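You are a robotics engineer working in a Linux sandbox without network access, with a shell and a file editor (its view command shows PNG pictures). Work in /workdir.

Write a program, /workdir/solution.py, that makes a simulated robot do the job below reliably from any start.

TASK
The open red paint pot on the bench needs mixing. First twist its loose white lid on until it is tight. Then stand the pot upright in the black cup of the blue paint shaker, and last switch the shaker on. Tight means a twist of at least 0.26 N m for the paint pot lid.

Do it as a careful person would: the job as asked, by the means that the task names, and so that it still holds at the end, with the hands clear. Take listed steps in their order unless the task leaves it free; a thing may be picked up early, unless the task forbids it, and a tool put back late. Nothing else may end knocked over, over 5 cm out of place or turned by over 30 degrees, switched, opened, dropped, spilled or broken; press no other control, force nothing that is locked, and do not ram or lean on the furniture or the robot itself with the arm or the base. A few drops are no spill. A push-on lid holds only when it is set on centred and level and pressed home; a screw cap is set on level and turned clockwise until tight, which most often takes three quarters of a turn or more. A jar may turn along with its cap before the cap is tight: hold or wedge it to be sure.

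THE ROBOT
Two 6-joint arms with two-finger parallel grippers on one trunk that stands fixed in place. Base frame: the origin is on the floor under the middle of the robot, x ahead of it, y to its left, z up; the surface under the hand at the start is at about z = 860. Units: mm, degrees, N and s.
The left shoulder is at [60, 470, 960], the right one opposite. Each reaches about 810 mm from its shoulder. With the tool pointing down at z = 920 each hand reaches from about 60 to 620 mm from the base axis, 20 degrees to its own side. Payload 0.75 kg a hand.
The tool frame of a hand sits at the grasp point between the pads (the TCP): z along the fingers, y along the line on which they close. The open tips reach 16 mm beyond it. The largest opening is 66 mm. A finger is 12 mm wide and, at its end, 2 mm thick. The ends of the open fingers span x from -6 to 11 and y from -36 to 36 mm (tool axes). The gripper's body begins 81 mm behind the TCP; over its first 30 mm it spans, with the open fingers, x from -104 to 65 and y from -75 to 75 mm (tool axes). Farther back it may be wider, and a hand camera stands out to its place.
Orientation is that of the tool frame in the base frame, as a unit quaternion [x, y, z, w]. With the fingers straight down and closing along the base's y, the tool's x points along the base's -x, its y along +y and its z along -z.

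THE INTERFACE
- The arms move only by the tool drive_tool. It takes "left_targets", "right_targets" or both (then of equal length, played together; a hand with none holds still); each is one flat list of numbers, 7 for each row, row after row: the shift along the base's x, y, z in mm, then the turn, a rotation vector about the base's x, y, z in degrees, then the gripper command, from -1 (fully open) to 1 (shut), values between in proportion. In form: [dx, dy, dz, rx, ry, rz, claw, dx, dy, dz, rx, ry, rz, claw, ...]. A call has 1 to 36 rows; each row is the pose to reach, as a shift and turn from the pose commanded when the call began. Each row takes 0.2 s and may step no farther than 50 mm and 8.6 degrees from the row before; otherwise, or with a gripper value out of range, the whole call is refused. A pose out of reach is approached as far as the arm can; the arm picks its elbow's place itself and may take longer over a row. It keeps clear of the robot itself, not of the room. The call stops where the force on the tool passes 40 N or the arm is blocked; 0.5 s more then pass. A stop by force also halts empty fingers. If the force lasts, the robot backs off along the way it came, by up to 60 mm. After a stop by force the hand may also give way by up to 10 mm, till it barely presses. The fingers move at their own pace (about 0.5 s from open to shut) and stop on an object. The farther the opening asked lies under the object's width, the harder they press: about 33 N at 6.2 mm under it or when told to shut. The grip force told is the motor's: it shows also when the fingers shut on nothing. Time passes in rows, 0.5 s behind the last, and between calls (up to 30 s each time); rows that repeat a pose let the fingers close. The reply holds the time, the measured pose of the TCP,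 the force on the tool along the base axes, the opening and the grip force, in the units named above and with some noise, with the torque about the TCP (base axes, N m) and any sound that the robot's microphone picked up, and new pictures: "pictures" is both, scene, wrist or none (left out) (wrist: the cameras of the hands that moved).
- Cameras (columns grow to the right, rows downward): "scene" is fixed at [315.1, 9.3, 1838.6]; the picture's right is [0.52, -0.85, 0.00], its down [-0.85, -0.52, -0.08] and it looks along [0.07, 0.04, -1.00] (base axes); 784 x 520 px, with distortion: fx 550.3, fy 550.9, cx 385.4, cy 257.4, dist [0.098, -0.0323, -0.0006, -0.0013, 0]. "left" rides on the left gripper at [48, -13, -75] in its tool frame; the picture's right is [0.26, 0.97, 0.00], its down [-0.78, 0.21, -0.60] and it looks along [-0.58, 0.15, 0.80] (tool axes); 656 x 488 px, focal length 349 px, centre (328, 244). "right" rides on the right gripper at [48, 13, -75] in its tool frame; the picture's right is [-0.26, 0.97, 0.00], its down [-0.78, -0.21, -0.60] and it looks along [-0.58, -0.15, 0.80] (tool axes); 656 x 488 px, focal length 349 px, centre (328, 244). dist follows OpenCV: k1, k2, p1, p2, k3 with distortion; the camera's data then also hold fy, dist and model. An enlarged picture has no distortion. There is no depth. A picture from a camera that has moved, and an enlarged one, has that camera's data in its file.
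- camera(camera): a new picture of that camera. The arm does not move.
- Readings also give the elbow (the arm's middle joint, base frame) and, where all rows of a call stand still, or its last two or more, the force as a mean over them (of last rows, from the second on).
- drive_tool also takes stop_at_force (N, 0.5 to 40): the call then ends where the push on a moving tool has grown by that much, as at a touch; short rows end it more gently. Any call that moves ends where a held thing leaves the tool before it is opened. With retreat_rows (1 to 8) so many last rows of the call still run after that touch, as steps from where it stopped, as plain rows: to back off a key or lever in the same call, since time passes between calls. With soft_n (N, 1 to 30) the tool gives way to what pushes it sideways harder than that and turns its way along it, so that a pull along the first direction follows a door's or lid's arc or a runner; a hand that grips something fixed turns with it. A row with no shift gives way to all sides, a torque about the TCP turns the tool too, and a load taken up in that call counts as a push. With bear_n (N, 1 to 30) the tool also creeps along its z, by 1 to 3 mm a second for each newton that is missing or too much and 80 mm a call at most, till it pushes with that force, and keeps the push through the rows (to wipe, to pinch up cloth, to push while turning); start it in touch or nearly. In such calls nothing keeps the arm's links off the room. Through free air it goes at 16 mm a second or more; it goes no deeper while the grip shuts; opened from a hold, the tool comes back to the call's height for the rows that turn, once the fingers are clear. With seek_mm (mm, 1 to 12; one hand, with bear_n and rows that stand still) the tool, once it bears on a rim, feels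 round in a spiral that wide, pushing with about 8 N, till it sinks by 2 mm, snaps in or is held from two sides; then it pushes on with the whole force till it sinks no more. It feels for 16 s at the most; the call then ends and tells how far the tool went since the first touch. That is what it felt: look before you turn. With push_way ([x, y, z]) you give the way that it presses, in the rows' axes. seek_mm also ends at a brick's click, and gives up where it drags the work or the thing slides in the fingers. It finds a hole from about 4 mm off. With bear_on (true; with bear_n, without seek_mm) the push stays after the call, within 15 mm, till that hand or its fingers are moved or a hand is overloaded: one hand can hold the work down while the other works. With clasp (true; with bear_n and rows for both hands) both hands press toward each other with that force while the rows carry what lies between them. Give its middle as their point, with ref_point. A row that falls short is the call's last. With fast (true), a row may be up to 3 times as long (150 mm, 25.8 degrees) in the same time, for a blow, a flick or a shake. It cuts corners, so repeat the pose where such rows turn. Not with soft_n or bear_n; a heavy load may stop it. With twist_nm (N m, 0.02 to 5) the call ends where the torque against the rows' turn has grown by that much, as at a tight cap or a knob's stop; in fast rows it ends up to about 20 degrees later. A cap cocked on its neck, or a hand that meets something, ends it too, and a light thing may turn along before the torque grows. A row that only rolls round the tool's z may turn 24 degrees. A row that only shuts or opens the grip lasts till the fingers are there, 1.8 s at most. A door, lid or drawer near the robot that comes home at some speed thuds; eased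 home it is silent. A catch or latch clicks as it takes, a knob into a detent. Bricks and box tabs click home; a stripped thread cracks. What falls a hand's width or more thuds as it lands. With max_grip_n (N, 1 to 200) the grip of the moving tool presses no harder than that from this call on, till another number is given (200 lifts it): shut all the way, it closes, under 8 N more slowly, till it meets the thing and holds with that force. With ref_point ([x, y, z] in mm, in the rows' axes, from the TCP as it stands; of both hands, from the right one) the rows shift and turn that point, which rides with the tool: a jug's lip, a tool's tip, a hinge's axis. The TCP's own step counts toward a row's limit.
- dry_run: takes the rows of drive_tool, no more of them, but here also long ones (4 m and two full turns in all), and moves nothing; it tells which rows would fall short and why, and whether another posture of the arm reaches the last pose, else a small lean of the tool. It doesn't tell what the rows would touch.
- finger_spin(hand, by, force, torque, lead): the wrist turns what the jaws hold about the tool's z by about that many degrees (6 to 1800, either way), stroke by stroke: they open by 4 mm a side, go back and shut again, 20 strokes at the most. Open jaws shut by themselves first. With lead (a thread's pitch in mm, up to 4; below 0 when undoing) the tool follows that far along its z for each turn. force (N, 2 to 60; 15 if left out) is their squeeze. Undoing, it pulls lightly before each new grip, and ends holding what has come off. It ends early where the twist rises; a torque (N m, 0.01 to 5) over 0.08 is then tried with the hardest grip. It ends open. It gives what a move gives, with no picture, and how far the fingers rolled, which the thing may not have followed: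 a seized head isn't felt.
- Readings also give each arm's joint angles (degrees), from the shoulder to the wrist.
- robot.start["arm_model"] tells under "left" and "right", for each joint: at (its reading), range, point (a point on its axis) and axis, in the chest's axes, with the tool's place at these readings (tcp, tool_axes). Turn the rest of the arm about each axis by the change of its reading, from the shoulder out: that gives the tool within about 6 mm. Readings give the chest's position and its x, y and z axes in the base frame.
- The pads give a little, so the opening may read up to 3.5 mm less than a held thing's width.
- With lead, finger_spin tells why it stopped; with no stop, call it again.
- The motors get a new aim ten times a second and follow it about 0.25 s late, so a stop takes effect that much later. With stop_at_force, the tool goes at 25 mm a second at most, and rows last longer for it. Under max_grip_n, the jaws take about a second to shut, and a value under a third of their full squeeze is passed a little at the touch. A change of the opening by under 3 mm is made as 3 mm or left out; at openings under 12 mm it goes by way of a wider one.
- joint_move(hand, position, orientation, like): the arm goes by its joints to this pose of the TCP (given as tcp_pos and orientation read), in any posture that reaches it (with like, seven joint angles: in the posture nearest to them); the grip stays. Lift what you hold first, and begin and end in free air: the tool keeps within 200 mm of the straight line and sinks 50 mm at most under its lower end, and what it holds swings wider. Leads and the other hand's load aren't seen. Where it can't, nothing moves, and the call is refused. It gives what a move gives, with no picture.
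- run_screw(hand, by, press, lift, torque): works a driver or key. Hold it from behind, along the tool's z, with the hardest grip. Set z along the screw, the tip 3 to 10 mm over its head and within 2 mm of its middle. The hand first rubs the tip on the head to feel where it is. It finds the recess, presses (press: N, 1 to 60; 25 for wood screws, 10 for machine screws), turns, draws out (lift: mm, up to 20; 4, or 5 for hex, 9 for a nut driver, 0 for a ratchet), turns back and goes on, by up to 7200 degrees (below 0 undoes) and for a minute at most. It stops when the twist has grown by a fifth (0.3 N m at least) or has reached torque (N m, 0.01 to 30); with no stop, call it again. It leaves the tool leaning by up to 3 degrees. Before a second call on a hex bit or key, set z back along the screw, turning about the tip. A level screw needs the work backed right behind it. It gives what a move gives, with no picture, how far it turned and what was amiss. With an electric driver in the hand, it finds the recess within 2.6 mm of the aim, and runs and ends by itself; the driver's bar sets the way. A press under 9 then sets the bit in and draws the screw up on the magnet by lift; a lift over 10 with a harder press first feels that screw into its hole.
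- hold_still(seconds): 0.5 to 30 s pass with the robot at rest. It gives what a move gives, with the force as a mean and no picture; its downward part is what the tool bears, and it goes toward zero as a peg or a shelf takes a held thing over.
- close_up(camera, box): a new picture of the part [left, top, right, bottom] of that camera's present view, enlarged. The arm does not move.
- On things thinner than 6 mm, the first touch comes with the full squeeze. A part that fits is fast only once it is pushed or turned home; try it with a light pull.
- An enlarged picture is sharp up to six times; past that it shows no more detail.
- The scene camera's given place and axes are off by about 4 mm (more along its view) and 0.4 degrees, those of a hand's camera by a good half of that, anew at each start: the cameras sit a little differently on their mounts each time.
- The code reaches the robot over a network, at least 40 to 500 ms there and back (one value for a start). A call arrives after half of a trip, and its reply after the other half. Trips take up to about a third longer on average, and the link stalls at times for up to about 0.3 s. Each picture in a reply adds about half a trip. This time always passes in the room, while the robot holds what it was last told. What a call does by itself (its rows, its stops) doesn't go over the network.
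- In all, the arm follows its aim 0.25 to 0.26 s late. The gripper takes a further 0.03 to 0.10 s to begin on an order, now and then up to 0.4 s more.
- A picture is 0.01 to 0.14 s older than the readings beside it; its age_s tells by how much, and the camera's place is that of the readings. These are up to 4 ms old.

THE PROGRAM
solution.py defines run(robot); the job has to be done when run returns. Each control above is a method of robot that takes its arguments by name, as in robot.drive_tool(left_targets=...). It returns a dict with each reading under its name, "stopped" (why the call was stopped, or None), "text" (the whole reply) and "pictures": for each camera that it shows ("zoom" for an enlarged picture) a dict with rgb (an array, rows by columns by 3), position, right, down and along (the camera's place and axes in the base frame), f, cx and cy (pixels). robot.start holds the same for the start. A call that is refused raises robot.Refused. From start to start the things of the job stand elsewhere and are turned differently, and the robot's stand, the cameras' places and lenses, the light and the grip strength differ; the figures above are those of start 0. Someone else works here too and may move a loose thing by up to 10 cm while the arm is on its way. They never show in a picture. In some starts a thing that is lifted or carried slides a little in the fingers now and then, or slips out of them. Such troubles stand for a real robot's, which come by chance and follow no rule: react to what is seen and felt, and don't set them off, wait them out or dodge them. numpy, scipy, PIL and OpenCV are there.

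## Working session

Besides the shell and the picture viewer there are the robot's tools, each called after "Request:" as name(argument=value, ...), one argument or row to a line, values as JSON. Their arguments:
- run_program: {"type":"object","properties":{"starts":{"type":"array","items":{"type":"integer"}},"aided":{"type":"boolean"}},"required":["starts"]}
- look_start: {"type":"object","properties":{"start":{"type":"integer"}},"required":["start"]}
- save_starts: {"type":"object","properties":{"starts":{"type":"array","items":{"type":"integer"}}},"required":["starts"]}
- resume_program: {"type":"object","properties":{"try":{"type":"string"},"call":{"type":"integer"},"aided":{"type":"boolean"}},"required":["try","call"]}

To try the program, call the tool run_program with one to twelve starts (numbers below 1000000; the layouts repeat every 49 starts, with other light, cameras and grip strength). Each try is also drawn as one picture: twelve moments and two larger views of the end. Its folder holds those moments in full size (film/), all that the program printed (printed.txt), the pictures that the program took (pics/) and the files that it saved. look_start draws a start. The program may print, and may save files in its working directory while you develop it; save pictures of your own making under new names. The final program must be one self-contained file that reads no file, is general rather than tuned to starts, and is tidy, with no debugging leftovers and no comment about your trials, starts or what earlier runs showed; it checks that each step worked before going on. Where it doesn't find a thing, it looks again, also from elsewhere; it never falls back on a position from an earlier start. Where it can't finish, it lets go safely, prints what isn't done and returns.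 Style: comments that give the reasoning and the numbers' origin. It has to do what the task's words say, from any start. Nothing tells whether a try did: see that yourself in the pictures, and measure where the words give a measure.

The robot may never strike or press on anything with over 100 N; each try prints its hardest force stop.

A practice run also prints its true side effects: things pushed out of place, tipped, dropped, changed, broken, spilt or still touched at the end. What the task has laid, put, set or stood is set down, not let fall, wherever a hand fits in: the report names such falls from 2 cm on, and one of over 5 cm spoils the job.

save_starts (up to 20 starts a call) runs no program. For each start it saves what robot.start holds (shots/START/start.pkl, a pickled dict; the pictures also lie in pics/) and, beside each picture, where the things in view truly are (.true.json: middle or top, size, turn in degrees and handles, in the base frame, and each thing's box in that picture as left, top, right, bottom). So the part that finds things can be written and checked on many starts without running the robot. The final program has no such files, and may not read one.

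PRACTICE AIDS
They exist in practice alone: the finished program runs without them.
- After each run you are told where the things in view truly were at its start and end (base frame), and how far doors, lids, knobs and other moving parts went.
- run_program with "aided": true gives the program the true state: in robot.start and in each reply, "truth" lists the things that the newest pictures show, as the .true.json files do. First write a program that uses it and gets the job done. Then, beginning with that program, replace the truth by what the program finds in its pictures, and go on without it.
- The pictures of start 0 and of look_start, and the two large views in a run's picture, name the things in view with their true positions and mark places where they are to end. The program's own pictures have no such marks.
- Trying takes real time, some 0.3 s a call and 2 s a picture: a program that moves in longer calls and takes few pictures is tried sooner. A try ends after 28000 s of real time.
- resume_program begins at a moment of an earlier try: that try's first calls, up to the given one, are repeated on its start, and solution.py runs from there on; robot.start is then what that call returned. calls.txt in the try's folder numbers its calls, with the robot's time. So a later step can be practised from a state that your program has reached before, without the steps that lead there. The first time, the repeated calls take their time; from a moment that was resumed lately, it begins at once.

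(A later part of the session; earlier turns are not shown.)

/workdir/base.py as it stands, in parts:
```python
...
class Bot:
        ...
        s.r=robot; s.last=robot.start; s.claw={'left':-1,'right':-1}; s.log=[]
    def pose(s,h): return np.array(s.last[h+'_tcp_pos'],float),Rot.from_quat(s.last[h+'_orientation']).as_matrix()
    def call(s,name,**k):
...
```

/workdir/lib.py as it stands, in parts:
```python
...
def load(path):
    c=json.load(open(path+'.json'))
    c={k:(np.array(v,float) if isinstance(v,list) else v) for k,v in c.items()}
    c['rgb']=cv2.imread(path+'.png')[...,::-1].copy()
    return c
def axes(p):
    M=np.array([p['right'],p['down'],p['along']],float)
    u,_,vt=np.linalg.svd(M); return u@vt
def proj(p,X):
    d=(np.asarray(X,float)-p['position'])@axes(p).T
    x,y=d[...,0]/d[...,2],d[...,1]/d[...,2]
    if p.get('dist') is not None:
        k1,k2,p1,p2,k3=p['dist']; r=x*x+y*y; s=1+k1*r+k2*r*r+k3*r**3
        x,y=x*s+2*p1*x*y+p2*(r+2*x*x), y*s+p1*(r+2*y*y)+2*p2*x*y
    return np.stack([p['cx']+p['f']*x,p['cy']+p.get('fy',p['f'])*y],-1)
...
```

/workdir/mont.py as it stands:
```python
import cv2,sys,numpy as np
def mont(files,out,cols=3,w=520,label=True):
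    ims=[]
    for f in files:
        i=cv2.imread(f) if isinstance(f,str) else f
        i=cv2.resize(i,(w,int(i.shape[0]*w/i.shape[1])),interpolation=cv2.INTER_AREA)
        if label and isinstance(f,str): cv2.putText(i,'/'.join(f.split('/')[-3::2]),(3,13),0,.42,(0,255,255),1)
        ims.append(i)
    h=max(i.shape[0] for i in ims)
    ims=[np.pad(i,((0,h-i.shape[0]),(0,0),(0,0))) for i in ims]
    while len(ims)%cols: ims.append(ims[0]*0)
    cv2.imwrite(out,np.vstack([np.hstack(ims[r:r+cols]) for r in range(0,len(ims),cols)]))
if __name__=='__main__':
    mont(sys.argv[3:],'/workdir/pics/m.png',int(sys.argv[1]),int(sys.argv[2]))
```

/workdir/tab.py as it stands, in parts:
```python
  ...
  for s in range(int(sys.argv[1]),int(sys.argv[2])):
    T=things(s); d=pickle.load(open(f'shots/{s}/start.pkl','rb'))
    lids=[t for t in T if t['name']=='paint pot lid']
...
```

Request:
run_program(
  starts=[0],
  aided=true,
)

```text
start 0: the program ran to its end; ended at 106 s after 109 calls; force stops 0; side effects: none; picture: runs/006_start0/film.png
truly, at the start (base frame, mm): paint pot middle [321.0, 74.0, 882.0], turned -69.0 degrees; paint shaker cup seat top [608.0, 30.0, 930.0], turned -90.0 degrees; paint shaker mode switch middle [530.0, 2.0, 887.0], turned to -0.0 degrees (shut 0.0, open 40.0); paint pot lid middle [332.0, -10.0, 903.0], turned -60.0 degrees; unpainted cat figure middle [350.0, -120.0, 892.0], turned -80.0 degrees; paint pot middle [332.0, -10.0, 882.0], turned -60.0 degrees; unpainted owl figure middle [380.0, 300.0, 894.0], turned -90.0 degrees; paint pot lid middle [397.0, 80.0, 903.0], turned -85.0 degrees; paint pot middle [397.0, 80.0, 882.0], turned -85.0 degrees; paint pot lid middle [450.0, 200.0, 866.0], turned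 180.0 degrees; ultrasonic cleaner start key middle [546.0, 195.0, 902.0], slid to -0.0 (shut 0.0, open 3.0); plinth middle [370.0, 450.0, 871.0], turned -90.0 degrees; paint shaker cup middle [608.0, 30.0, 933.0], slid to -0.0 (shut 0.0, open 4.0); paint shaker middle [600.0, 30.0, 890.0], turned -90.0 degrees; cleaner tank middle [665.0, 250.0, 955.0], turned -180.0 degrees; ultrasonic cleaner middle [650.0, 250.0, 895.0], turned -90.0 degrees
truly, at the end (base frame, mm): paint pot middle [321.0, 74.0, 882.0], turned -69.0 degrees; paint shaker cup seat top [608.0, 30.0, 930.0], turned -90.0 degrees; paint shaker mode switch middle [530.0, 2.0, 887.0], turned to -0.0 degrees (shut 0.0, open 40.0); paint pot lid middle [397.0, 80.0, 903.0], turned -85.0 degrees; paint pot middle [397.0, 80.0, 882.0], turned -85.0 degrees; paint pot lid middle [450.0, 200.0, 866.0], turned 180.0 degrees; unpainted owl figure middle [380.0, 300.0, 894.0], turned -90.0 degrees; ultrasonic cleaner start key middle [546.0, 195.0, 902.0], slid to -0.0 (shut 0.0, open 3.0); unpainted cat figure middle [350.0, -120.0, 892.0], turned -80.0 degrees; paint shaker cup middle [608.0, 30.0, 933.0], slid to -0.0 (shut 0.0, open 4.0); bench drill power switch middle [535.0, 520.0, 1094.0], turned to -0.0 degrees (shut 0.0, open 40.0); paint shaker middle [600.0, 30.0, 890.0], turned -90.0 degrees; bench drill feed lever middle [551.0, 464.0, 1182.0], turned to -0.0 degrees (shut 0.0, open 60.0); plinth middle [370.0, 450.0, 871.0], turned -90.0 degrees; plinth middle [370.0, 530.0, 871.0], turned -90.0 degrees; bench drill quill middle [580.0, 520.0, 1027.0], slid to 0.0 (shut 0.0, open 56.0)
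truly, parts that move: paint shaker mode switch turns from 0 (shut) to 40 (open) degrees: -0 at the start, -0 to -0 on the way, -0 at the end; ultrasonic cleaner start key slides from 0 (shut) to 3 (open) mm: -0 at the start, -0 to -0 on the way, -0 at the end; paint shaker cup slides from 0 (shut) to 4 (open) mm: -0 at the start, -0 to -0 on the way, -0 at the end; bench drill quill slides from 0 (shut) to 56 (open) mm: 0 at the start, 0 to 0 on the way, 0 at the end; bench drill chuck turns from 0 (shut) to 360 (open) degrees: -0 at the start, -0 to -0 on the way, -0 at the end; spray booth fan switch turns from 0 (shut) to 40 (open) degrees: -0 at the start, -0 to -0 on the way, -0 at the end; spray booth turntable turns from 0 (shut) to 360 (open) degrees: 0 at the start, 0 to 0 on the way, 0 at the end; paint shaker shaft slides from -3 (shut) to 3 (open) mm: 0 at the start, 0 to 0 on the way, 0 at the end
, 1060] [-2.1  4.9  1.4 -0.  -0.5 -0. ]
left [400, 250, 1060] [ 0.3 -1.1 -0.7  0.2 -0.2  0.1]
left [400, 250, 1060] [-0.2 -2.1 -0.4 -0.4  0.   0.2]
left [400, 250, 1060] [ 1.1  0.4 -0.8 -0.1 -0.  -0.3]
left [260, 470, 1160] [-1.6  1.1 -5.3 -0.1  0.7  0.3]
left [260, 470, 1160] [ 0.1 -0.3 -3.8 -0.1  0.5 -0.1]
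left [260, 470, 1160] [ 0.6 -0.8 -0.3  0.   0.  -0.2]
left [260, 470, 1160] [ 0.4 -0.5  0.1  0.   0.  -0.1]
right [300, -200, 1100] [-1.2 -0.3 -5.  -0.6  0.2  0. ] [47.5, -18.5, 0.0, 105.8, 1.6, 62.2, -2.8]
right [300, -200, 1100] [ 0.6 -1.1 -0.5  0.1  0.1 -0.4] [48.0, -18.4, 0.0, 106.5, 1.2, 61.9, -2.8]
right [300, -200, 1100] [ 0.4 -1.   2.5  0.1  0.1 -0.2] [48.0, -18.3, 0.0, 107.0, 1.2, 61.4, -2.5]
right [350, 0, 1080] [ 4.9 11.7  9.6  2.7 -1.4  0.6] [57.5, 3.2, 0.0, 107.9, 38.5, 2.6, -39.4]
right [350, 0, 1080] [-1.1 -1.7 -2.3  0.4 -0.6  0.6] [57.7, 4.9, 0.0, 104.7, 60.4, 2.0, -60.8]
right [350, 0, 1080] [-2.  -2.1 -3.5 -1.4  1.  -0.8] [57.1, 5.0, 0.0, 105.9, 127.1, 4.2, -128.5]
right [350, 100, 1030] [-1.6 29.6 -7.   4.9 -3.1 -0.1] [60.9, 20.9, 0.0, 101.8, 175.3, 27.0, -175.5]
right [350, 100, 1030] [-2.3 18.6 -5.1  2.8 -2.4 -0.5] [61.4, 23.4, 0.0, 99.8, 175.8, 29.6, -175.6]
right [350, 100, 1030] [-2.4 10.6 -2.7  1.2 -1.7 -0.9] [61.7, 25.3, 0.0, 98.4, 175.8, 31.9, -175.5]
right [350, 100, 1060] [ 0.6 -2.   1.  -0.1  0.  -0.2] [55.7, 27.0, 0.0, 91.1, 135.9, 36.8, -142.2]
right [350, 100, 1060] [-0.3 -1.2  0.4 -0.2  0.  -0.5] [55.5, 27.1, 0.0, 91.0, 135.5, 36.9, -141.8]
right [350, 100, 1060] [-2.  -1.2  1.3  0.   0.1 -0. ] [55.5, 27.1, 0.0, 91.0, 136.0, 36.6, -142.3]
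right [350, 100, 1080] [-2.1 -1.1 22.2  3.2 -1.6  1.4] [56.0, 25.9, 0.0, 90.7, 133.1, 31.8, -48.3]
right [350, 100, 1080] [ 1.2 -0.2  0.9  0.5 -0.1 -0. ] [55.8, 24.8, 0.0, 90.1, 132.5, 33.9, -48.0]
right [350, 100, 1080] [ 0.6 -0.5 -2.3 -0.2 -0.1 -0. ] [55.7, 24.8, 0.0, 90.0, 133.0, 34.3, -48.4]
right [350, 100, 1080] [-2.3 -1.  -0.6  2.7 -0.   3.5] [56.9, 23.7, 0.0, 89.9, 135.0, 28.3, 38.8]
right [350, 100, 1080] [  3.1   0.8 -14.1  -1.1   0.2  -0. ] [55.9, 23.7, 0.0, 90.0, 133.3, 34.1, 40.7]
right [350, 100, 1080] [  0.5   2.8 -13.   -1.    0.5   0.1] [55.5, 23.7, 0.0, 90.2, 133.1, 34.4, 40.5]
right [350, 100, 1040] [ 0.3 -0.8 -0.4  0.   0.4 -0.4] [55.5, 28.7, 0.0, 92.3, 138.0, 39.1, 33.5]
right [350, 100, 1040] [-1.2  0.2  1.4  0.2 -0.   0. ] [55.5, 28.7, 0.0, 92.5, 138.7, 38.8, 33.4]
right [350, 100, 1040] [-0.5  0.   2.9  0.2 -0.3  0. ] [55.6, 28.7, 0.0, 92.7, 138.9, 38.8, 33.3]
```

```bash
cd /workdir; R=runs/006_start0; ls $R; head -48 $R/printed.txt; python3 mont.py 4 420 $(ls $R/pics/*_left.png | tail -14) $(ls $R/pics/*_right.png | tail -6)
```

```text
calls.txt
film
film.png
log.pkl
pics
printed.txt
solution.py
zs.pkl
left [400, 250, 1060] [ 8.5 -3.5 -1.3 -0.5  0.5  0.1]
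left [400, 250, 1060] [-1.4  2.5  0.5  0.   0.6  0.1]
left [400, 250, 1060] [-0.4  0.6  0.3 -0.1  0.1  0. ]
left [400, 250, 1060] [-0.5  0.6  0.2 -0.1  0.   0. ]
left [450, 200, 1000] [ 1.6 -3.1  0.4  0.  -0.3  0. ]
left [450, 200, 1000] [-0.8  2.2  0.8  0.3 -0.1  0. ]
left [450, 200, 1000] [-0.8  2.3  0.8  0.3 -0.1  0. ]
left [450, 200, 1000] [-1.3  0.6  1.6 -0.3  0.1  0.1]
left [450, 200, 950] [ 1.6 -1.5 -6.9 -0.1  0.3  0.1]
left [450, 200, 950] [ 0.4 -0.1 -0.6  0.   0.5 -0.1]
left [450, 200, 950] [ 0.3 -0.2  1.5  0.3 -0.2 -0.2]
left [450, 200, 950] [ 0.5 -1.8  2.5 -0.2 -0.5  0. ]
left [450, 200, 950] [ 0.6 -0.7  2.3 -0.9  0.1  0.3]
left [450, 200, 950] [ 0.8  0.9  1.3 -0.4 -0.2 -0. ]
left [450, 200, 950] [ 0.1  0.1  1.   0.  -0.4 -0. ]
left [450, 200, 950] [-0.4 -0.3  0.8 -0.  -0.3 -0. ]
left [450, 200, 950] [-0.4  1.  -5.1  1.1 -1.7 -0.3]
left [450, 200, 950] [-1.5 -0.8  0.4 -0.4 -0.3  0.4]
left [450, 200, 950] [-1.3 -0.4  3.1 -0.1 -0.3 -0.1]
left [450, 200, 950] [ 1.   0.   7.3 -0.3 -0.4  0. ]
left [450, 200, 950] [ 2.9 -0.4  4.8  0.5 -1.8 -0.5]
left [450, 200, 950] [ 0.3 -1.4  3.4 -0.1 -0.9  0.2]
left [450, 200, 950] [-0.8  0.3  0.  -0.2  0.1  0.3]
left [450, 200, 950] [-0.3  1.5 -2.  -0.1  0.4  0.3]
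left [450, 200, 950] [ -1.1  -1.  -17.1  -3.1   1.1  -0.2]
left [450, 200, 950] [-1.   2.6 -4.   0.   0.3 -0.3]
left [450, 200, 950] [ 0.5  0.4  3.2 -0.1  0.   0.1]
left [450, 200, 950] [ 0.2 -0.5  3.3  0.1 -0.3  0. ]
left [330, 80, 980] [ 0.4  0.   4.9 -0.6 -0.3  0. ]
left [330, 80, 980] [-1.1  0.1  1.6 -0.7 -0.1  0. ]
left [330, 80, 980] [-1.1  1.   2.6 -0.3  0.   0. ]
left [330, 80, 980] [ 0.5 -0.3  2.4 -0.2 -0.1  0. ]
left [380, 120, 1020] [-0.3 -0.1  3.3 -0.1 -0.5 -0.1]
left [380, 120, 1020] [ 0.1 -0.3  0.2  0.2 -0.3 -0.1]
left [380, 120, 1020] [-0.2 -0.5 -0.2  0.1 -0.1  0.1]
left [380, 120, 1020] [ 0.1  0.8 -1.7  0.1  0.2  0.2]
left [480, 100, 1000] [ 0.1  1.2 -1.9  1.  -1.7  0.9]
left [480, 100, 1000] [-1.8 -0.5  3.7 -0.2 -0.2  0.4]
left [480, 100, 1000] [-0.1 -1.3  0.2 -0.   0.1 -0.1]
left [480, 100, 1000] [ 0.4 -0.8  0.3 -0.   0.1 -0.1]
left [520, 80, 1000] [ 3.6  2.  -6.5  0.7  0.4  0.3]
left [520, 80, 1000] [ 0.8 -0.7 -6.6  0.5  0.8 -0.2]
left [520, 80, 1000] [ 1.2 -0.7 -3.3  0.4  0.3 -0. ]
left [520, 80, 1000] [-1.3 -1.4  1.3 -0.1 -0.5 -0.4]
left [600, 35, 1020] [ 2.6  1.9  4.4 -0.4  0.   0. ]
left [600, 35, 1020] [-2.3 -1.1 -0.3  0.1 -0.1 -0. ]
left [600, 35, 1020] [-2.5 -1.2 -0.4  0.  -0.  -0. ]
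left [600, 35, 1020] [-1.2  0.4 -0.5 -0.1 -0.1  0.2]
```

View /workdir/pics/m.png

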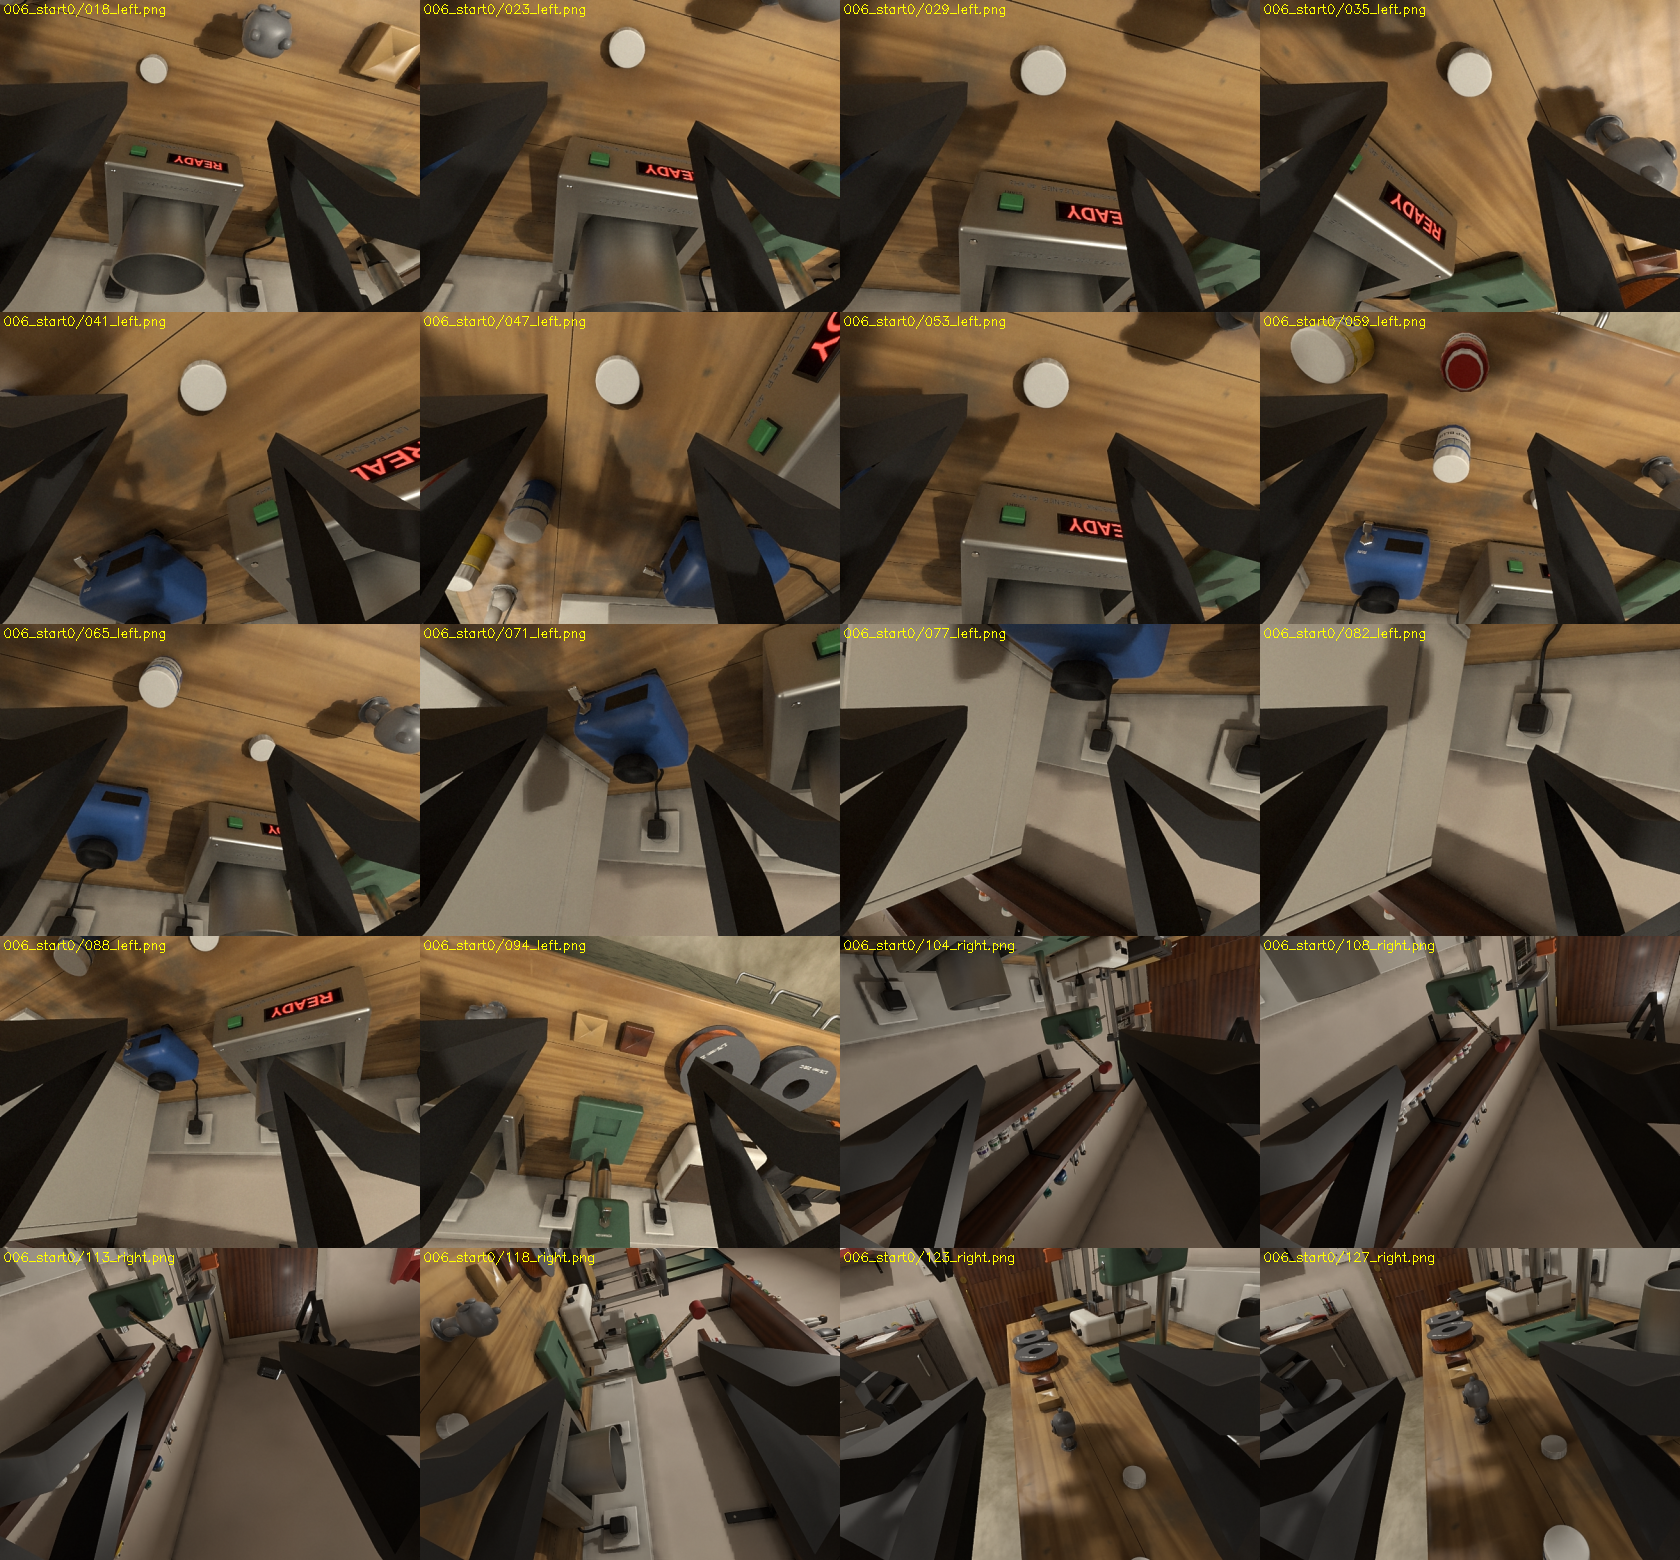

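```bash
cd /workdir; cat > reg.py <<'E'
BENCH=860.
def wood_mask(rgb):
    g=cv2.GaussianBlur(rgb.astype(np.float32),(0,0),1.0)+2
    rb=np.log(g[...,0]/g[...,2]); rg=np.log(g[...,0]/g[...,1])
    warm=(rb>.3)&(rg>.1)&(rg<.65*rb)&(g[...,0]>40)
    if warm.sum()<500: return warm
    mid=np.median(rb[warm])
    return warm&(rb>.55*mid)
class Grid:
    def __init__(s,x0,x1,y0,y1,step):
        s.x0,s.y0,s.step=x0,y0,step
        X,Y=np.meshgrid(np.arange(x0,x1,step),np.arange(y0,y1,step),indexing='ij')
        s.P=np.stack([X,Y,X*0+BENCH],-1)
def sample(pic,P,step):
    """log brightness and validity of the bench points P"""
    if 'log' not in pic:
        g=pic['rgb'].astype(np.float32)
        pic['log']=np.log(g[...,0]*.6+g[...,1]*.4+4); pic['wood']=cv2.erode(wood_mask(pic['rgb']).astype(np.uint8),np.ones((5,5)))
    d=P-pic['position']; depth=d@pic['along']
    with np.errstate(all='ignore'): uv=np.clip(proj(pic,P),-1e4,1e4).astype(np.float32)
    uv[depth<20]=-100
    size=np.linalg.norm(d,axis=-1)**2/np.abs(d[...,2])/pic['f']*np.clip(depth/np.linalg.norm(d,axis=-1),0,1)**1.5
    ok=cv2.remap(pic['wood'],uv[...,0],uv[...,1],cv2.INTER_NEAREST)>0
    src=pic['log']
    if ok.any():
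        k=step/np.median(size[ok])
        if k>1.3: src=cv2.GaussianBlur(src,(0,0),.45*k)
    return cv2.remap(src,uv[...,0],uv[...,1],cv2.INTER_LINEAR),ok,size
def grain(img,ok,fine,wide):
    w=ok.astype(np.float32)
    blur=lambda a,s: cv2.GaussianBlur(a*w,(0,0),s)/(cv2.GaussianBlur(w,(0,0),s)+1e-4)
    band=blur(img,fine)-blur(img,wide)
    power=np.sqrt(blur(band*band,wide*1.2))
    return band/np.sqrt(power**2+.008**2)*w
class BenchMap:
    def __init__(s,pics):
        s.g=Grid(260,760,-260,520,1.)
        img=np.zeros(s.g.P.shape[:2],np.float32); wsum=img.copy()
        for p in pics:
            a,ok,size=sample(p,s.g.P,1.)
            w=np.minimum(cv2.distanceTransform(ok.astype(np.uint8),cv2.DIST_L2,3),20)/size.astype(np.float32)**4
            img+=a*w; wsum+=w
        s.ok=wsum>0; s.img=img/(wsum+1e-9)
        s.lv={}
        for step,fine,wide in ((3,3,12),(2,2,7),(1,1,4)):
            G=grain(s.img,s.ok,fine,wide)[::step,::step]; ok=cv2.erode(s.ok.astype(np.uint8),np.ones((3,3)))[::step,::step]>0
            gx,gy=np.gradient(G,step)
            s.lv[step]=(s.g.P[::step,::step],G,ok,gx,gy,fine/step,wide/step)
    def view(s,pic,step,win=np.s_[:,:]):
        P,G,ok,gx,gy,fine,wide=s.lv[step]
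        a,seen,size=sample(pic,P[win],step)
        seen&=size<1.6*max(step*.7,1)
        return grain(a,seen,fine,wide),seen
    def search(s,pic,reach=45,yaws=(-6,-3,0,3,6)):
        P,G,ok,*_=s.lv[3]; n=int(reach/3); found=[]
        pad=lambda a: np.pad(a.astype(np.float32),n)
        for yaw in yaws:
            q=moved(pic,np.zeros(3),np.radians([0,0,yaw]))
            H,seen=s.view(q,3)
            if seen.sum()<200: continue
            c=cv2.matchTemplate(pad(G*ok),H,cv2.TM_CCORR); m=cv2.matchTemplate(pad(ok),seen.astype(np.float32),cv2.TM_CCORR)
            c=c/np.sqrt(np.maximum(m,0)+100)
            i,j=np.unravel_index(c.argmax(),c.shape)
            mid=P[seen].mean(0); a=mid-q['position']; b=a+[(i-n)*3,(j-n)*3,0]
            A=np.array([[0,a[2]],[-a[2],0]]); w=np.linalg.solve(A,(b-a)[:2])
            q=moved(q,np.zeros(3),np.r_[w,0]); hit=q['position']+(lambda d:d*a[2]/d[2])(Rot.from_rotvec(np.r_[w,0]).apply(a))
            w=w*np.linalg.norm(b-a)/max(np.linalg.norm(hit-mid),1e-6)-w
            found.append((c.max(),moved(q,np.zeros(3),np.r_[w,0])))
        found.sort(key=lambda t:-t[0]); return [q for _,q in found]
    def refine(s,pic,prior,steps):
        for step,count in steps:
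            P,G,ok,gx,gy,_,_=s.lv[step]
            if step>1 or True:
                _,seen=s.view(pic,3); both=seen&s.lv[3][2]
                if both.sum()<150: return pic,0,None
                i,j=np.nonzero(both); win=np.s_[max(0,i.min()*3-15)//step:(i.max()*3+15)//step,max(0,j.min()*3-15)//step:(j.max()*3+15)//step]
            P,G,ok,gx,gy=P[win],G[win],ok[win],gx[win],gy[win]
            for _ in range(count):
                H,seen=s.view(pic,step,win); use=ok&(cv2.erode(seen.astype(np.uint8),np.ones((3,3)))>0)
                if use.sum()<100: return pic,0,None
                hx,hy=np.gradient(H,step)
                u=use.astype(np.float32); k=5/step+1
                loc=lambda a: cv2.GaussianBlur(a*u,(0,0),k)
                agree=(loc(G*H)/np.sqrt(loc(G*G)*loc(H*H)+1e-6))[use]
                w=np.clip(agree+.1,.05,1)**3
                d=P[use]-pic['position']; ex=((gx+hx)/2)[use]; ey=((gy+hy)/2)[use]
                n=np.stack([ex,ey,-(ex*d[:,0]+ey*d[:,1])/d[:,2]],1)
                J=np.c_[n,np.cross(d,n)]; r=(H-G)[use]
                w=w/(1+r*r)*step*step/30
                A=(J*w[:,None]).T@J; g=(J*w[:,None]).T@r
                off=np.r_[pic['position']-prior['position'],Rot.from_matrix(axes(pic).T@axes(prior)).as_rotvec()]
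                W=np.diag(1/np.r_[[6.]*3,[.06]*3]**2)
                dx=np.linalg.solve(A+W,g-W@off)*1.3
                pic=moved(pic,dx[:3],dx[3:])
                if np.abs(dx[:3]).max()<.08*step and np.abs(dx[3:]).max()<5e-4*step: break
        return pic,(float(np.mean(agree)),int(use.sum()*step*step/100)),np.sqrt(np.diag(np.linalg.inv(A+W)))
    def locate(s,pic):
        sample(pic,s.lv[3][0],3)
        best=None
        for q in s.search(pic)[:3]:
            q,sc,_=s.refine(q,pic,((3,8),))
            if sc and (best is None or sc[0]>best[0]): best=(sc[0],q)
        if best is None: return pic,0,None
        return s.refine(best[1],pic,((2,8),(1,8)))
def moved(pic,shift,turn):
    R=Rot.from_rotvec(turn).as_matrix(); q=dict(pic)
    q['position']=pic['position']+shift
    for k in ('right','down','along'): q[k]=R@pic[k]
    return q
E
cat > t_reg.py <<'E'
import sys,time
exec(open('lib.py').read());exec(open('reg.py').read())
from mont import mont
np.set_printoptions(precision=1,suppress=True,linewidth=170)
R=sys.argv[1]
zs,am,truth=pickle.load(open(R+'/zs.pkl','rb')); log=pickle.load(open(R+'/log.pkl','rb'))
t=time.time();M=BenchMap(zs);print(time.time()-t)
ims=[np.clip(M.lv[1][1]*60+128,0,255).astype(np.uint8)[::-1,::-1,None].repeat(3,2)]
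for k,e in enumerate(log):
    p=e['pic'];t=time.time();q,sc,sd=M.locate(p)
    h=e['hand'];tcp=np.array(e['read'][h+'_tcp_pos'])
    dR=axes(q).T@axes(p); 
    print(k,h,tcp,'dcam',q['position']-p['position'],'dtcp',q['position']+dR@(tcp-p['position'])-tcp,'rot',np.degrees(Rot.from_matrix(dR).as_rotvec()),sc and (round(sc[0],2),sc[1]),sd is not None and np.r_[sd[:3],np.degrees(sd[3:])].round(2).tolist(),'%.1fs'%(time.time()-t))
    if k in(3,4,21):
        H,seen=M.view(q,1);G=M.lv[1][1]
        ims.append(np.clip(np.stack([G,H,G],-1)*60+128,0,255).astype(np.uint8)[::-1,::-1])
mont([np.ascontiguousarray(i) for i in ims],'pics/m.png',2,780)
E
python3 t_reg.py runs/006_start0
```

```text
0.8230009078979492
0 left [ 294.4  196.9 1116.3] dcam [-0.4 -1.  -3.5] dtcp [ 3.  -0.4 -1.1] rot [ 0.8 -2.6 -0.5] (0.75, 895) [0.7, 0.83, 0.61, 0.11, 0.13, 0.05] 0.8s
1 right [ 281.4  -70.7 1115.2] dcam [-0.7 -5.1  2.3] dtcp [-1.9 -2.4  1.1] rot [0.3 1.4 2.8] (0.84, 658) [0.8, 1.2, 0.67, 0.16, 0.15, 0.07] 0.6s
2 left [ 400.5  249.4 1059.8] dcam [-0.5 -2.3 -3.2] dtcp [ 2.7 -0.7 -0.8] rot [ 1.8 -2.3 -0.8] (0.73, 742) [0.65, 0.85, 0.58, 0.13, 0.15, 0.05] 0.4s
3 left [451.3 199.4 998.4] dcam [-1.4 -1.7 -2.7] dtcp [ 1.8 -0.7 -0.3] rot [ 1.5 -2.3 -1.1] (0.7, 581) [0.56, 0.8, 0.72, 0.15, 0.17, 0.07] 0.4s
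4 left [449.5 201.8 947.5] dcam [-1.4 -1.5 -2.9] dtcp [ 1.9 -0.8 -0.5] rot [ 1.5 -2.3 -1.4] (0.63, 449) [0.39, 0.67, 0.66, 0.13, 0.16, 0.08] 0.5s
5 left [450.4 200.3 949.2] dcam [-5.2 -2.9 -2.5] dtcp [-1.5 -1.4 -0.4] rot [ 1.6 -2.1 -1.3] (0.65, 410) [0.74, 0.67, 0.6, 0.16, 0.22, 0.08] 0.4s
6 left [449.  200.  942.7] dcam [ 2.2 -3.5 -1.4] dtcp [ 4.6 -2.8 -0.3] rot [ 1.5 -2.3 -1.5] (0.59, 437) [0.56, 0.76, 0.61, 0.15, 0.2, 0.11] 0.4s
7 left [450.3 198.5 952. ] dcam [ 3.2 -7.8  0. ] dtcp [ 5.3 -6.3 -0.6] rot [ 1.4 -2.4 -1.4] (0.63, 477) [0.77, 0.57, 0.56, 0.14, 0.22, 0.06] 0.5s
8 left [449.8 200.5 946.7] dcam [-1.4 -1.4 -2.9] dtcp [ 2.  -0.6 -0.5] rot [ 1.6 -2.4 -1.4] (0.62, 446) [0.39, 0.67, 0.67, 0.13, 0.17, 0.09] 0.6s
9 left [329.5  80.3 977.6] dcam [-1.8 -1.6 -2.7] dtcp [ 1.9 -1.8 -0.3] rot [ 0.6 -2.6 -1.2] (0.76, 594) [0.36, 0.61, 0.54, 0.1, 0.12, 0.08] 0.6s
10 left [ 379.9  119.2 1021.7] dcam [-1.5 -1.8 -2.7] dtcp [ 1.9 -1.2 -0.3] rot [ 1.  -2.5 -0.8] (0.75, 721) [0.46, 0.71, 0.6, 0.12, 0.13, 0.06] 0.5s
11 left [479.6 100.8 999.7] dcam [ 0.3 -3.4 -0.7] dtcp [ 1.2 -4.2  1.7] rot [ 1.2 -2.7 -1.3] (0.79, 282) [0.63, 1.16, 0.85, 0.21, 0.17, 0.16] 0.3s
12 left [521.3  81.4 998.7] dcam [-1.1 -1.4  0.4] dtcp [-3.7 -5.   3. ] rot [ 0.7 -2.4 -2.7] (0.76, 50) [3.54, 4.69, 4.34, 0.51, 0.58, 0.81] 0.2s
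13 left [ 601.2   34.6 1020.5] dcam [-1.3  0.2 -1.5] dtcp [-1.4 -0.1 -5.3] rot [ 0.5  2.6 -0.2] (0.25, 34) [5.55, 5.45, 5.61, 0.93, 1.24, 1.05] 0.2s
14 left [ 398.9  249.6 1060.8] dcam [ 2.2 -1.9 -0.8] dtcp [ 3.2 -1.9  1.1] rot [ 1.7 -2.5 -1. ] (0.69, 480) [0.69, 0.92, 0.96, 0.14, 0.18, 0.08] 0.5s
15 left [ 259.6  470.5 1159.9] dcam [ 0.   0.5 -2. ] dtcp [ 1.6  3.8 -0.4] rot [ 2.6 -1.2 -0. ] (0.75, 472) [1.46, 1.99, 1.58, 0.25, 0.26, 0.11] 0.5s
16 right [ 299.6 -199.  1097.5] dcam [-1.6 -6.3 -2.4] dtcp [-3.7 -4.  -2.3] rot [0.3 0.3 2. ] (0.9, 247) [1.61, 2.06, 2.08, 0.35, 0.29, 0.21] 0.4s
17 right [ 352.     2.1 1083.5] dcam [0. 0. 0.] dtcp [0. 0. 0.] rot [0. 0. 0.] 0 False 0.1s
18 right [ 352.4   89.4 1032.7] dcam [0. 0. 0.] dtcp [ 0. -0.  0.] rot [0. 0. 0.] 0 False 0.0s
19 right [ 352.   101.2 1058.7] dcam [0. 0. 0.] dtcp [0. 0. 0.] rot [0. 0. 0.] 0 False 0.0s
20 right [ 349.4  100.5 1082.3] dcam [ 3.6 -6.8  1.8] dtcp [ 5.  -7.5  5.5] rot [ 1.4 -1.9 -0.9] (0.76, 212) [1.6, 1.63, 2.38, 0.32, 0.34, 0.21] 0.5s
21 right [ 349.5   97.2 1093. ] dcam [ 6.5 -7.6  6. ] dtcp [ 9.1 -7.   7.3] rot [ 0.9 -1.7 -0.9] (0.73, 363) [1.73, 1.76, 1.48, 0.36, 0.32, 0.11] 0.4s
22 right [ 350.5  100.  1037.1] dcam [ 7.7 -7.7  6.8] dtcp [10.6 -7.1  8. ] rot [ 0.8 -1.7 -1.1] (0.75, 336) [1.4, 1.22, 1.21, 0.32, 0.31, 0.11] 0.4s
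```

View /workdir/pics/m.png

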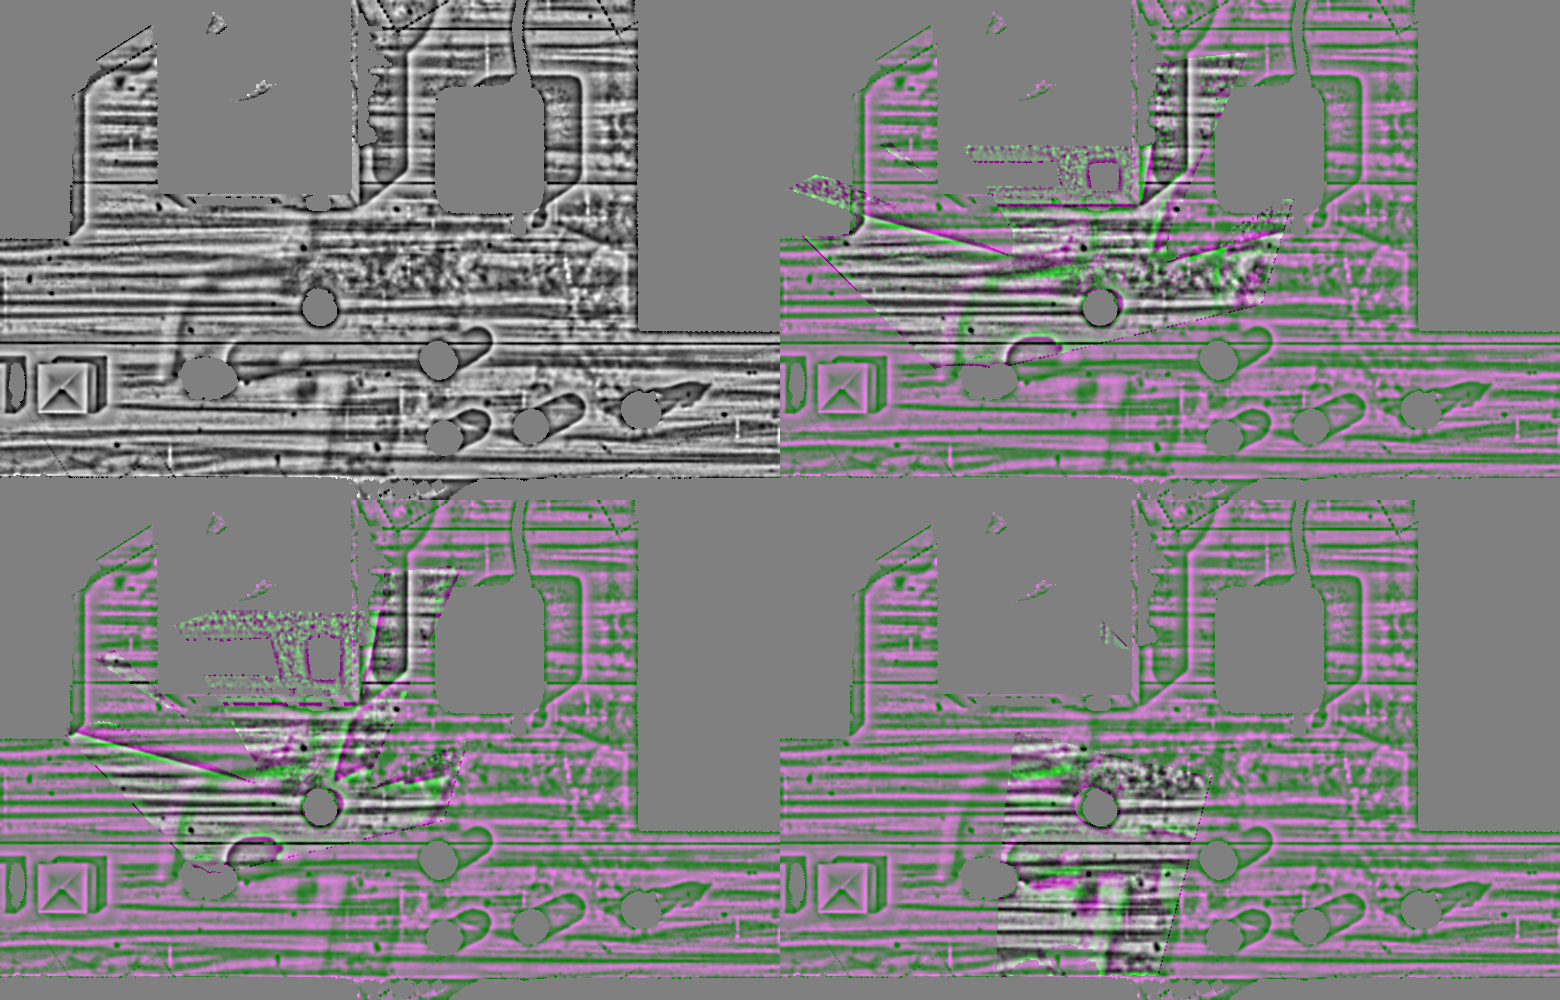

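```bash
cd /workdir; python3 - <<'E'
from lib import *
from mont import mont
ims=[]
for f,h in (('runs/006_start0/pics/018_left','l'),('shots/3/pics/000_left','l'),('shots/0/pics/000_right','r'),('runs/005_start0/pics/009_left','l')):
    i=cv2.imread(f+'.png'); i=(255*(i/255.)**.55).astype(np.uint8)
    c=cv2.resize(i[90:330,130:530],None,fx=2,fy=2,interpolation=cv2.INTER_CUBIC)
    for x in range(150,530,50): cv2.putText(c,str(x),((x-130)*2,10),0,.35,(0,255,0)); cv2.line(c,((x-130)*2,0),((x-130)*2,14),(0,255,0))
    for y in range(100,330,50): cv2.putText(c,str(y),(0,(y-90)*2),0,.35,(0,255,0)); cv2.line(c,(0,(y-90)*2),(14,(y-90)*2),(0,255,0))
    ims.append(c)
mont(ims,'pics/m.png',2,800)
E
```

```text
(no output)
```

View /workdir/pics/m.png

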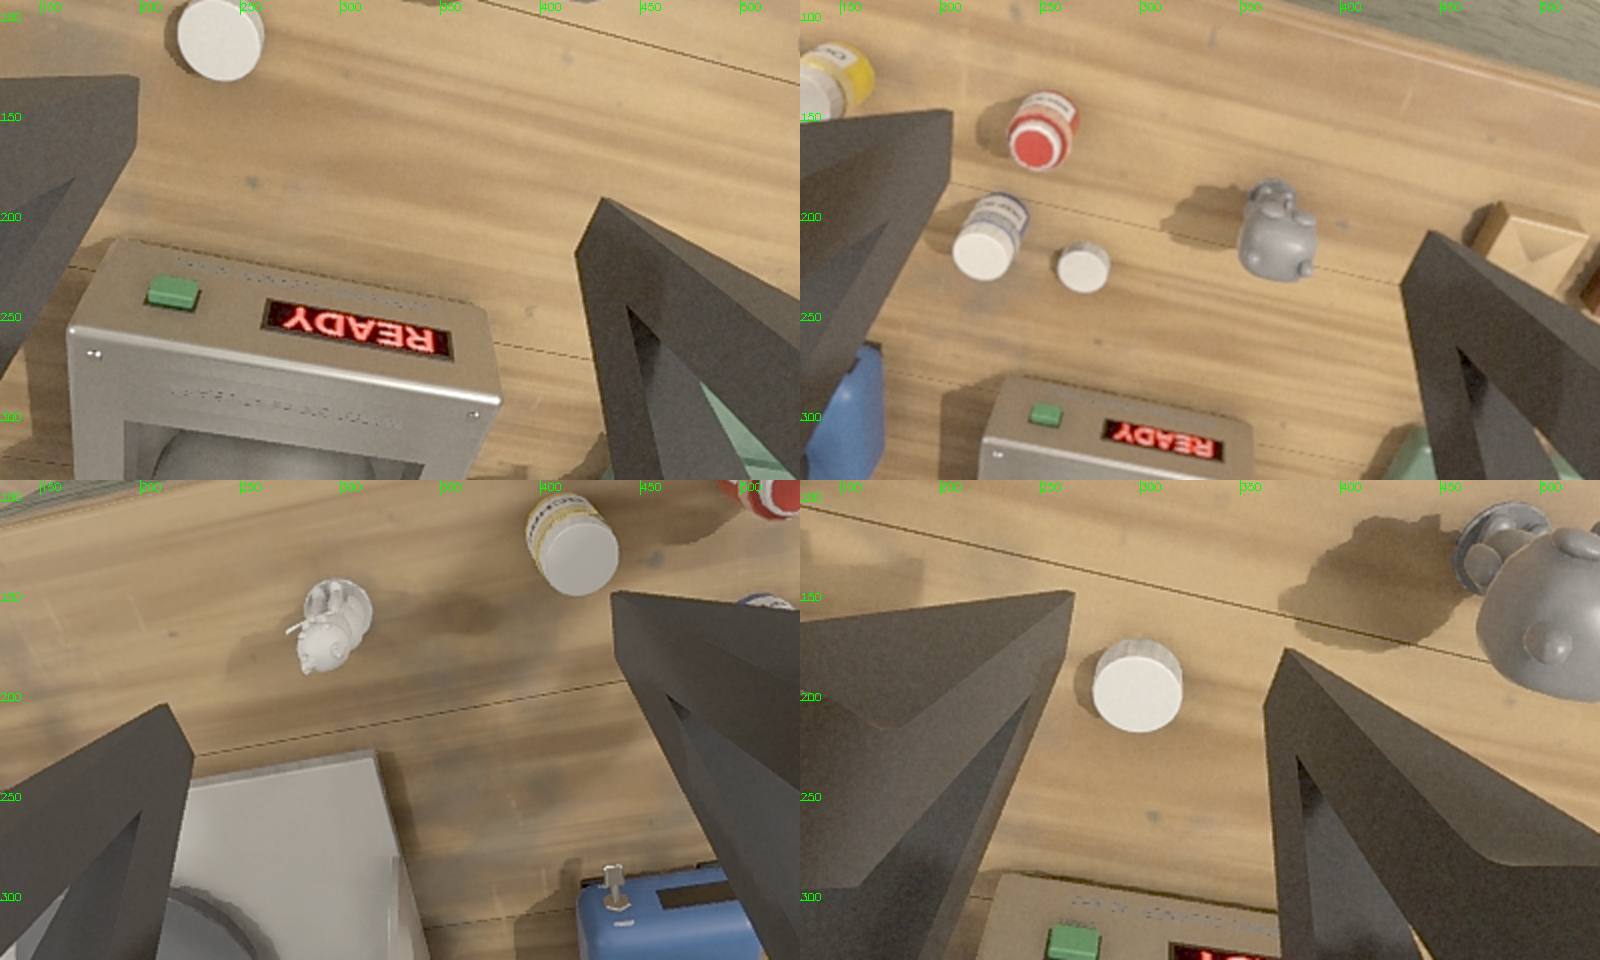

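```bash
cd /workdir; cat > t_fing.py <<'E'
from lib import *
from scipy.optimize import least_squares
from scipy.ndimage import map_coordinates
np.set_printoptions(precision=2,suppress=True,linewidth=170)
d=pickle.load(open('shots/0/start.pkl','rb'))
def cam_in_tool(d,h):
    p=d['pictures'][h];R=Rot.from_quat(d[h+'_orientation']).as_matrix()
    return R.T@(p['position']-d[h+'_tcp_pos']),axes(p)@R
for h in ('left','right'):
    A=np.array([np.r_[c,M.ravel(),d['pictures'][h]['f']] for d in [pickle.load(open(f'shots/{s}/start.pkl','rb')) for s in range(60)] for c,M in [cam_in_tool(d,h)]])
    print(h,A.mean(0).round(4).tolist(),'\n',A.std(0))
c,M=cam_in_tool(d,'left')
def edge(img,a,b,w=4):
    a,b=np.array(a,float),np.array(b,float);t=(b-a)/np.linalg.norm(b-a);n=np.array([-t[1],t[0]])
    s=np.arange(-w,w,.1);pts=[]
    for k in np.linspace(.2,.8,15):
        P=a+(b-a)*k+s[:,None]*n; v=map_coordinates(img,P.T[::-1],order=3); g=np.abs(np.gradient(v)); g=np.maximum(g-g.max()*.5,0)
        pts.append((P*g[:,None]).sum(0)/g.sum())
    pts=np.array(pts);m=pts.mean(0);n=np.linalg.svd(pts-m)[2][1];return np.r_[n,-n@m]
def corners(f,poly):
    img=cv2.imread(f)[...,2].astype(float)
    L=[edge(img,poly[i],poly[i+1]) for i in range(3)]
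    return [(lambda x:x[:2]/x[2])(np.cross(L[i],L[i+1])) for i in range(2)],L
F=[('runs/006_start0/pics/018_left.png',66,[(130,130),(199,129),(198,165),(165,222)],[(490,223),(431,190),(418,218),(427,285)]),
('runs/005_start0/pics/009_left.png',30,[(200,154),(267,146),(263,177),(235,240)],[(430,208),(373,175),(362,205),(367,270)])]
obs=[]
for f,w,a,b in F:
    for sg,poly in ((-1,a),(1,b)):
        C,L=corners(f,poly);print(w,sg,C); obs.append((w,sg,C,poly,L))
def pr(X):
    v=M@X;return np.array([328,244])+349.4*v[:2]/v[2]
for k in (0,1):
    r=least_squares(lambda x:np.concatenate([pr(np.array([x[0],x[1]+sg*(w/2+x[3]),x[2]]))-C[k] for w,sg,C,_,_ in obs]),[-40,13,91,0]);print('corner',k,r.x,r.x[:3]+c,r.fun)
for k in (0,2):
    for z in (70,50):
      def res(x):
        return [L[k]@np.r_[pr(np.array([x[0],17.5+sg*(w/2+x[1]),z])),1] for w,sg,C,_,L in obs]
      r=least_squares(res,[-40,0]);print('edge',k,z+c[2],r.x[0]+c[0],r.x[1],r.fun)
E
python3 t_fing.py
```

```text
left [47.6836, -12.5012, -74.8154, 0.2561, 0.9666, -0.0002, -0.7757, 0.2054, -0.5968, -0.5768, 0.153, 0.8024, 349.4] 
 [0.58 0.55 0.16 0.   0.   0.   0.   0.   0.   0.   0.   0.   0.  ]
right [47.7246, 12.8211, -73.868, -0.2559, 0.9667, 0.0, -0.7756, -0.2053, -0.5969, -0.577, -0.1528, 0.8023, 349.4] 
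 [0.6  0.58 0.23 0.   0.   0.   0.   0.   0.   0.   0.   0.   0.  ]
66 -1 [array([198.95, 126.8 ]), array([198.17, 162.6 ])]
66 1 [array([430.85, 186.53]), array([416.53, 216.11])]
30 -1 [array([267.92, 143.59]), array([262.1 , 178.74])]
30 1 [array([372.61, 171.5 ]), array([360.92, 202.39])]
corner 0 [-37.56   7.73  91.45  -0.09] [10.47 -3.96 16.64] [ 0.13  0.45  0.51 -0.81 -0.48  0.87 -0.13 -0.6 ]
corner 1 [-48.08   7.79  91.65  -0.1 ] [-0.06 -3.91 16.84] [-0.23  0.99  0.2  -0.82 -0.01  0.01  0.06 -0.28]
edge 0 -4.808708973566709 3.6616154108387065 47.87482114329276 [-13.7   -3.45  -1.16  12.75]
edge 0 -24.80870897356671 8.2828495466795 55.376365187448485 [-17.57  -5.66  -2.24  16.4 ]
edge 2 -4.808708973566709 -62.7663292288988 25.2884225467851 [ 29.69  -2.12  -8.16 -28.18]
edge 2 -24.80870897356671 -70.9137297820405 27.731170204447544 [ 32.78  -2.85 -10.1  -30.81]
```

```bash
cd /workdir; cat >> t_fing.py <<'E'
print('----')
for k,ci in ((0,0),(2,1)):
    C0=np.array([[-37.56,7.75,91.5],[-48.08,7.75,91.6]][ci])
    def res(x):
        return [L[k]@np.r_[pr(C0+np.array([x[0],sg*(w/2+x[1]),-15])),1] for w,sg,C,_,L in obs]
    r=least_squares(res,[0,0]);print('edge',k,r.x,r.fun)
E
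python3 t_fing.py | tail -3
```

```text
----
edge 0 [2.13 9.3 ] [-0.89 -0.53 -0.17  0.34]
edge 2 [-5.27  1.33] [ 0.06  0.17 -0.14  0.25]
```

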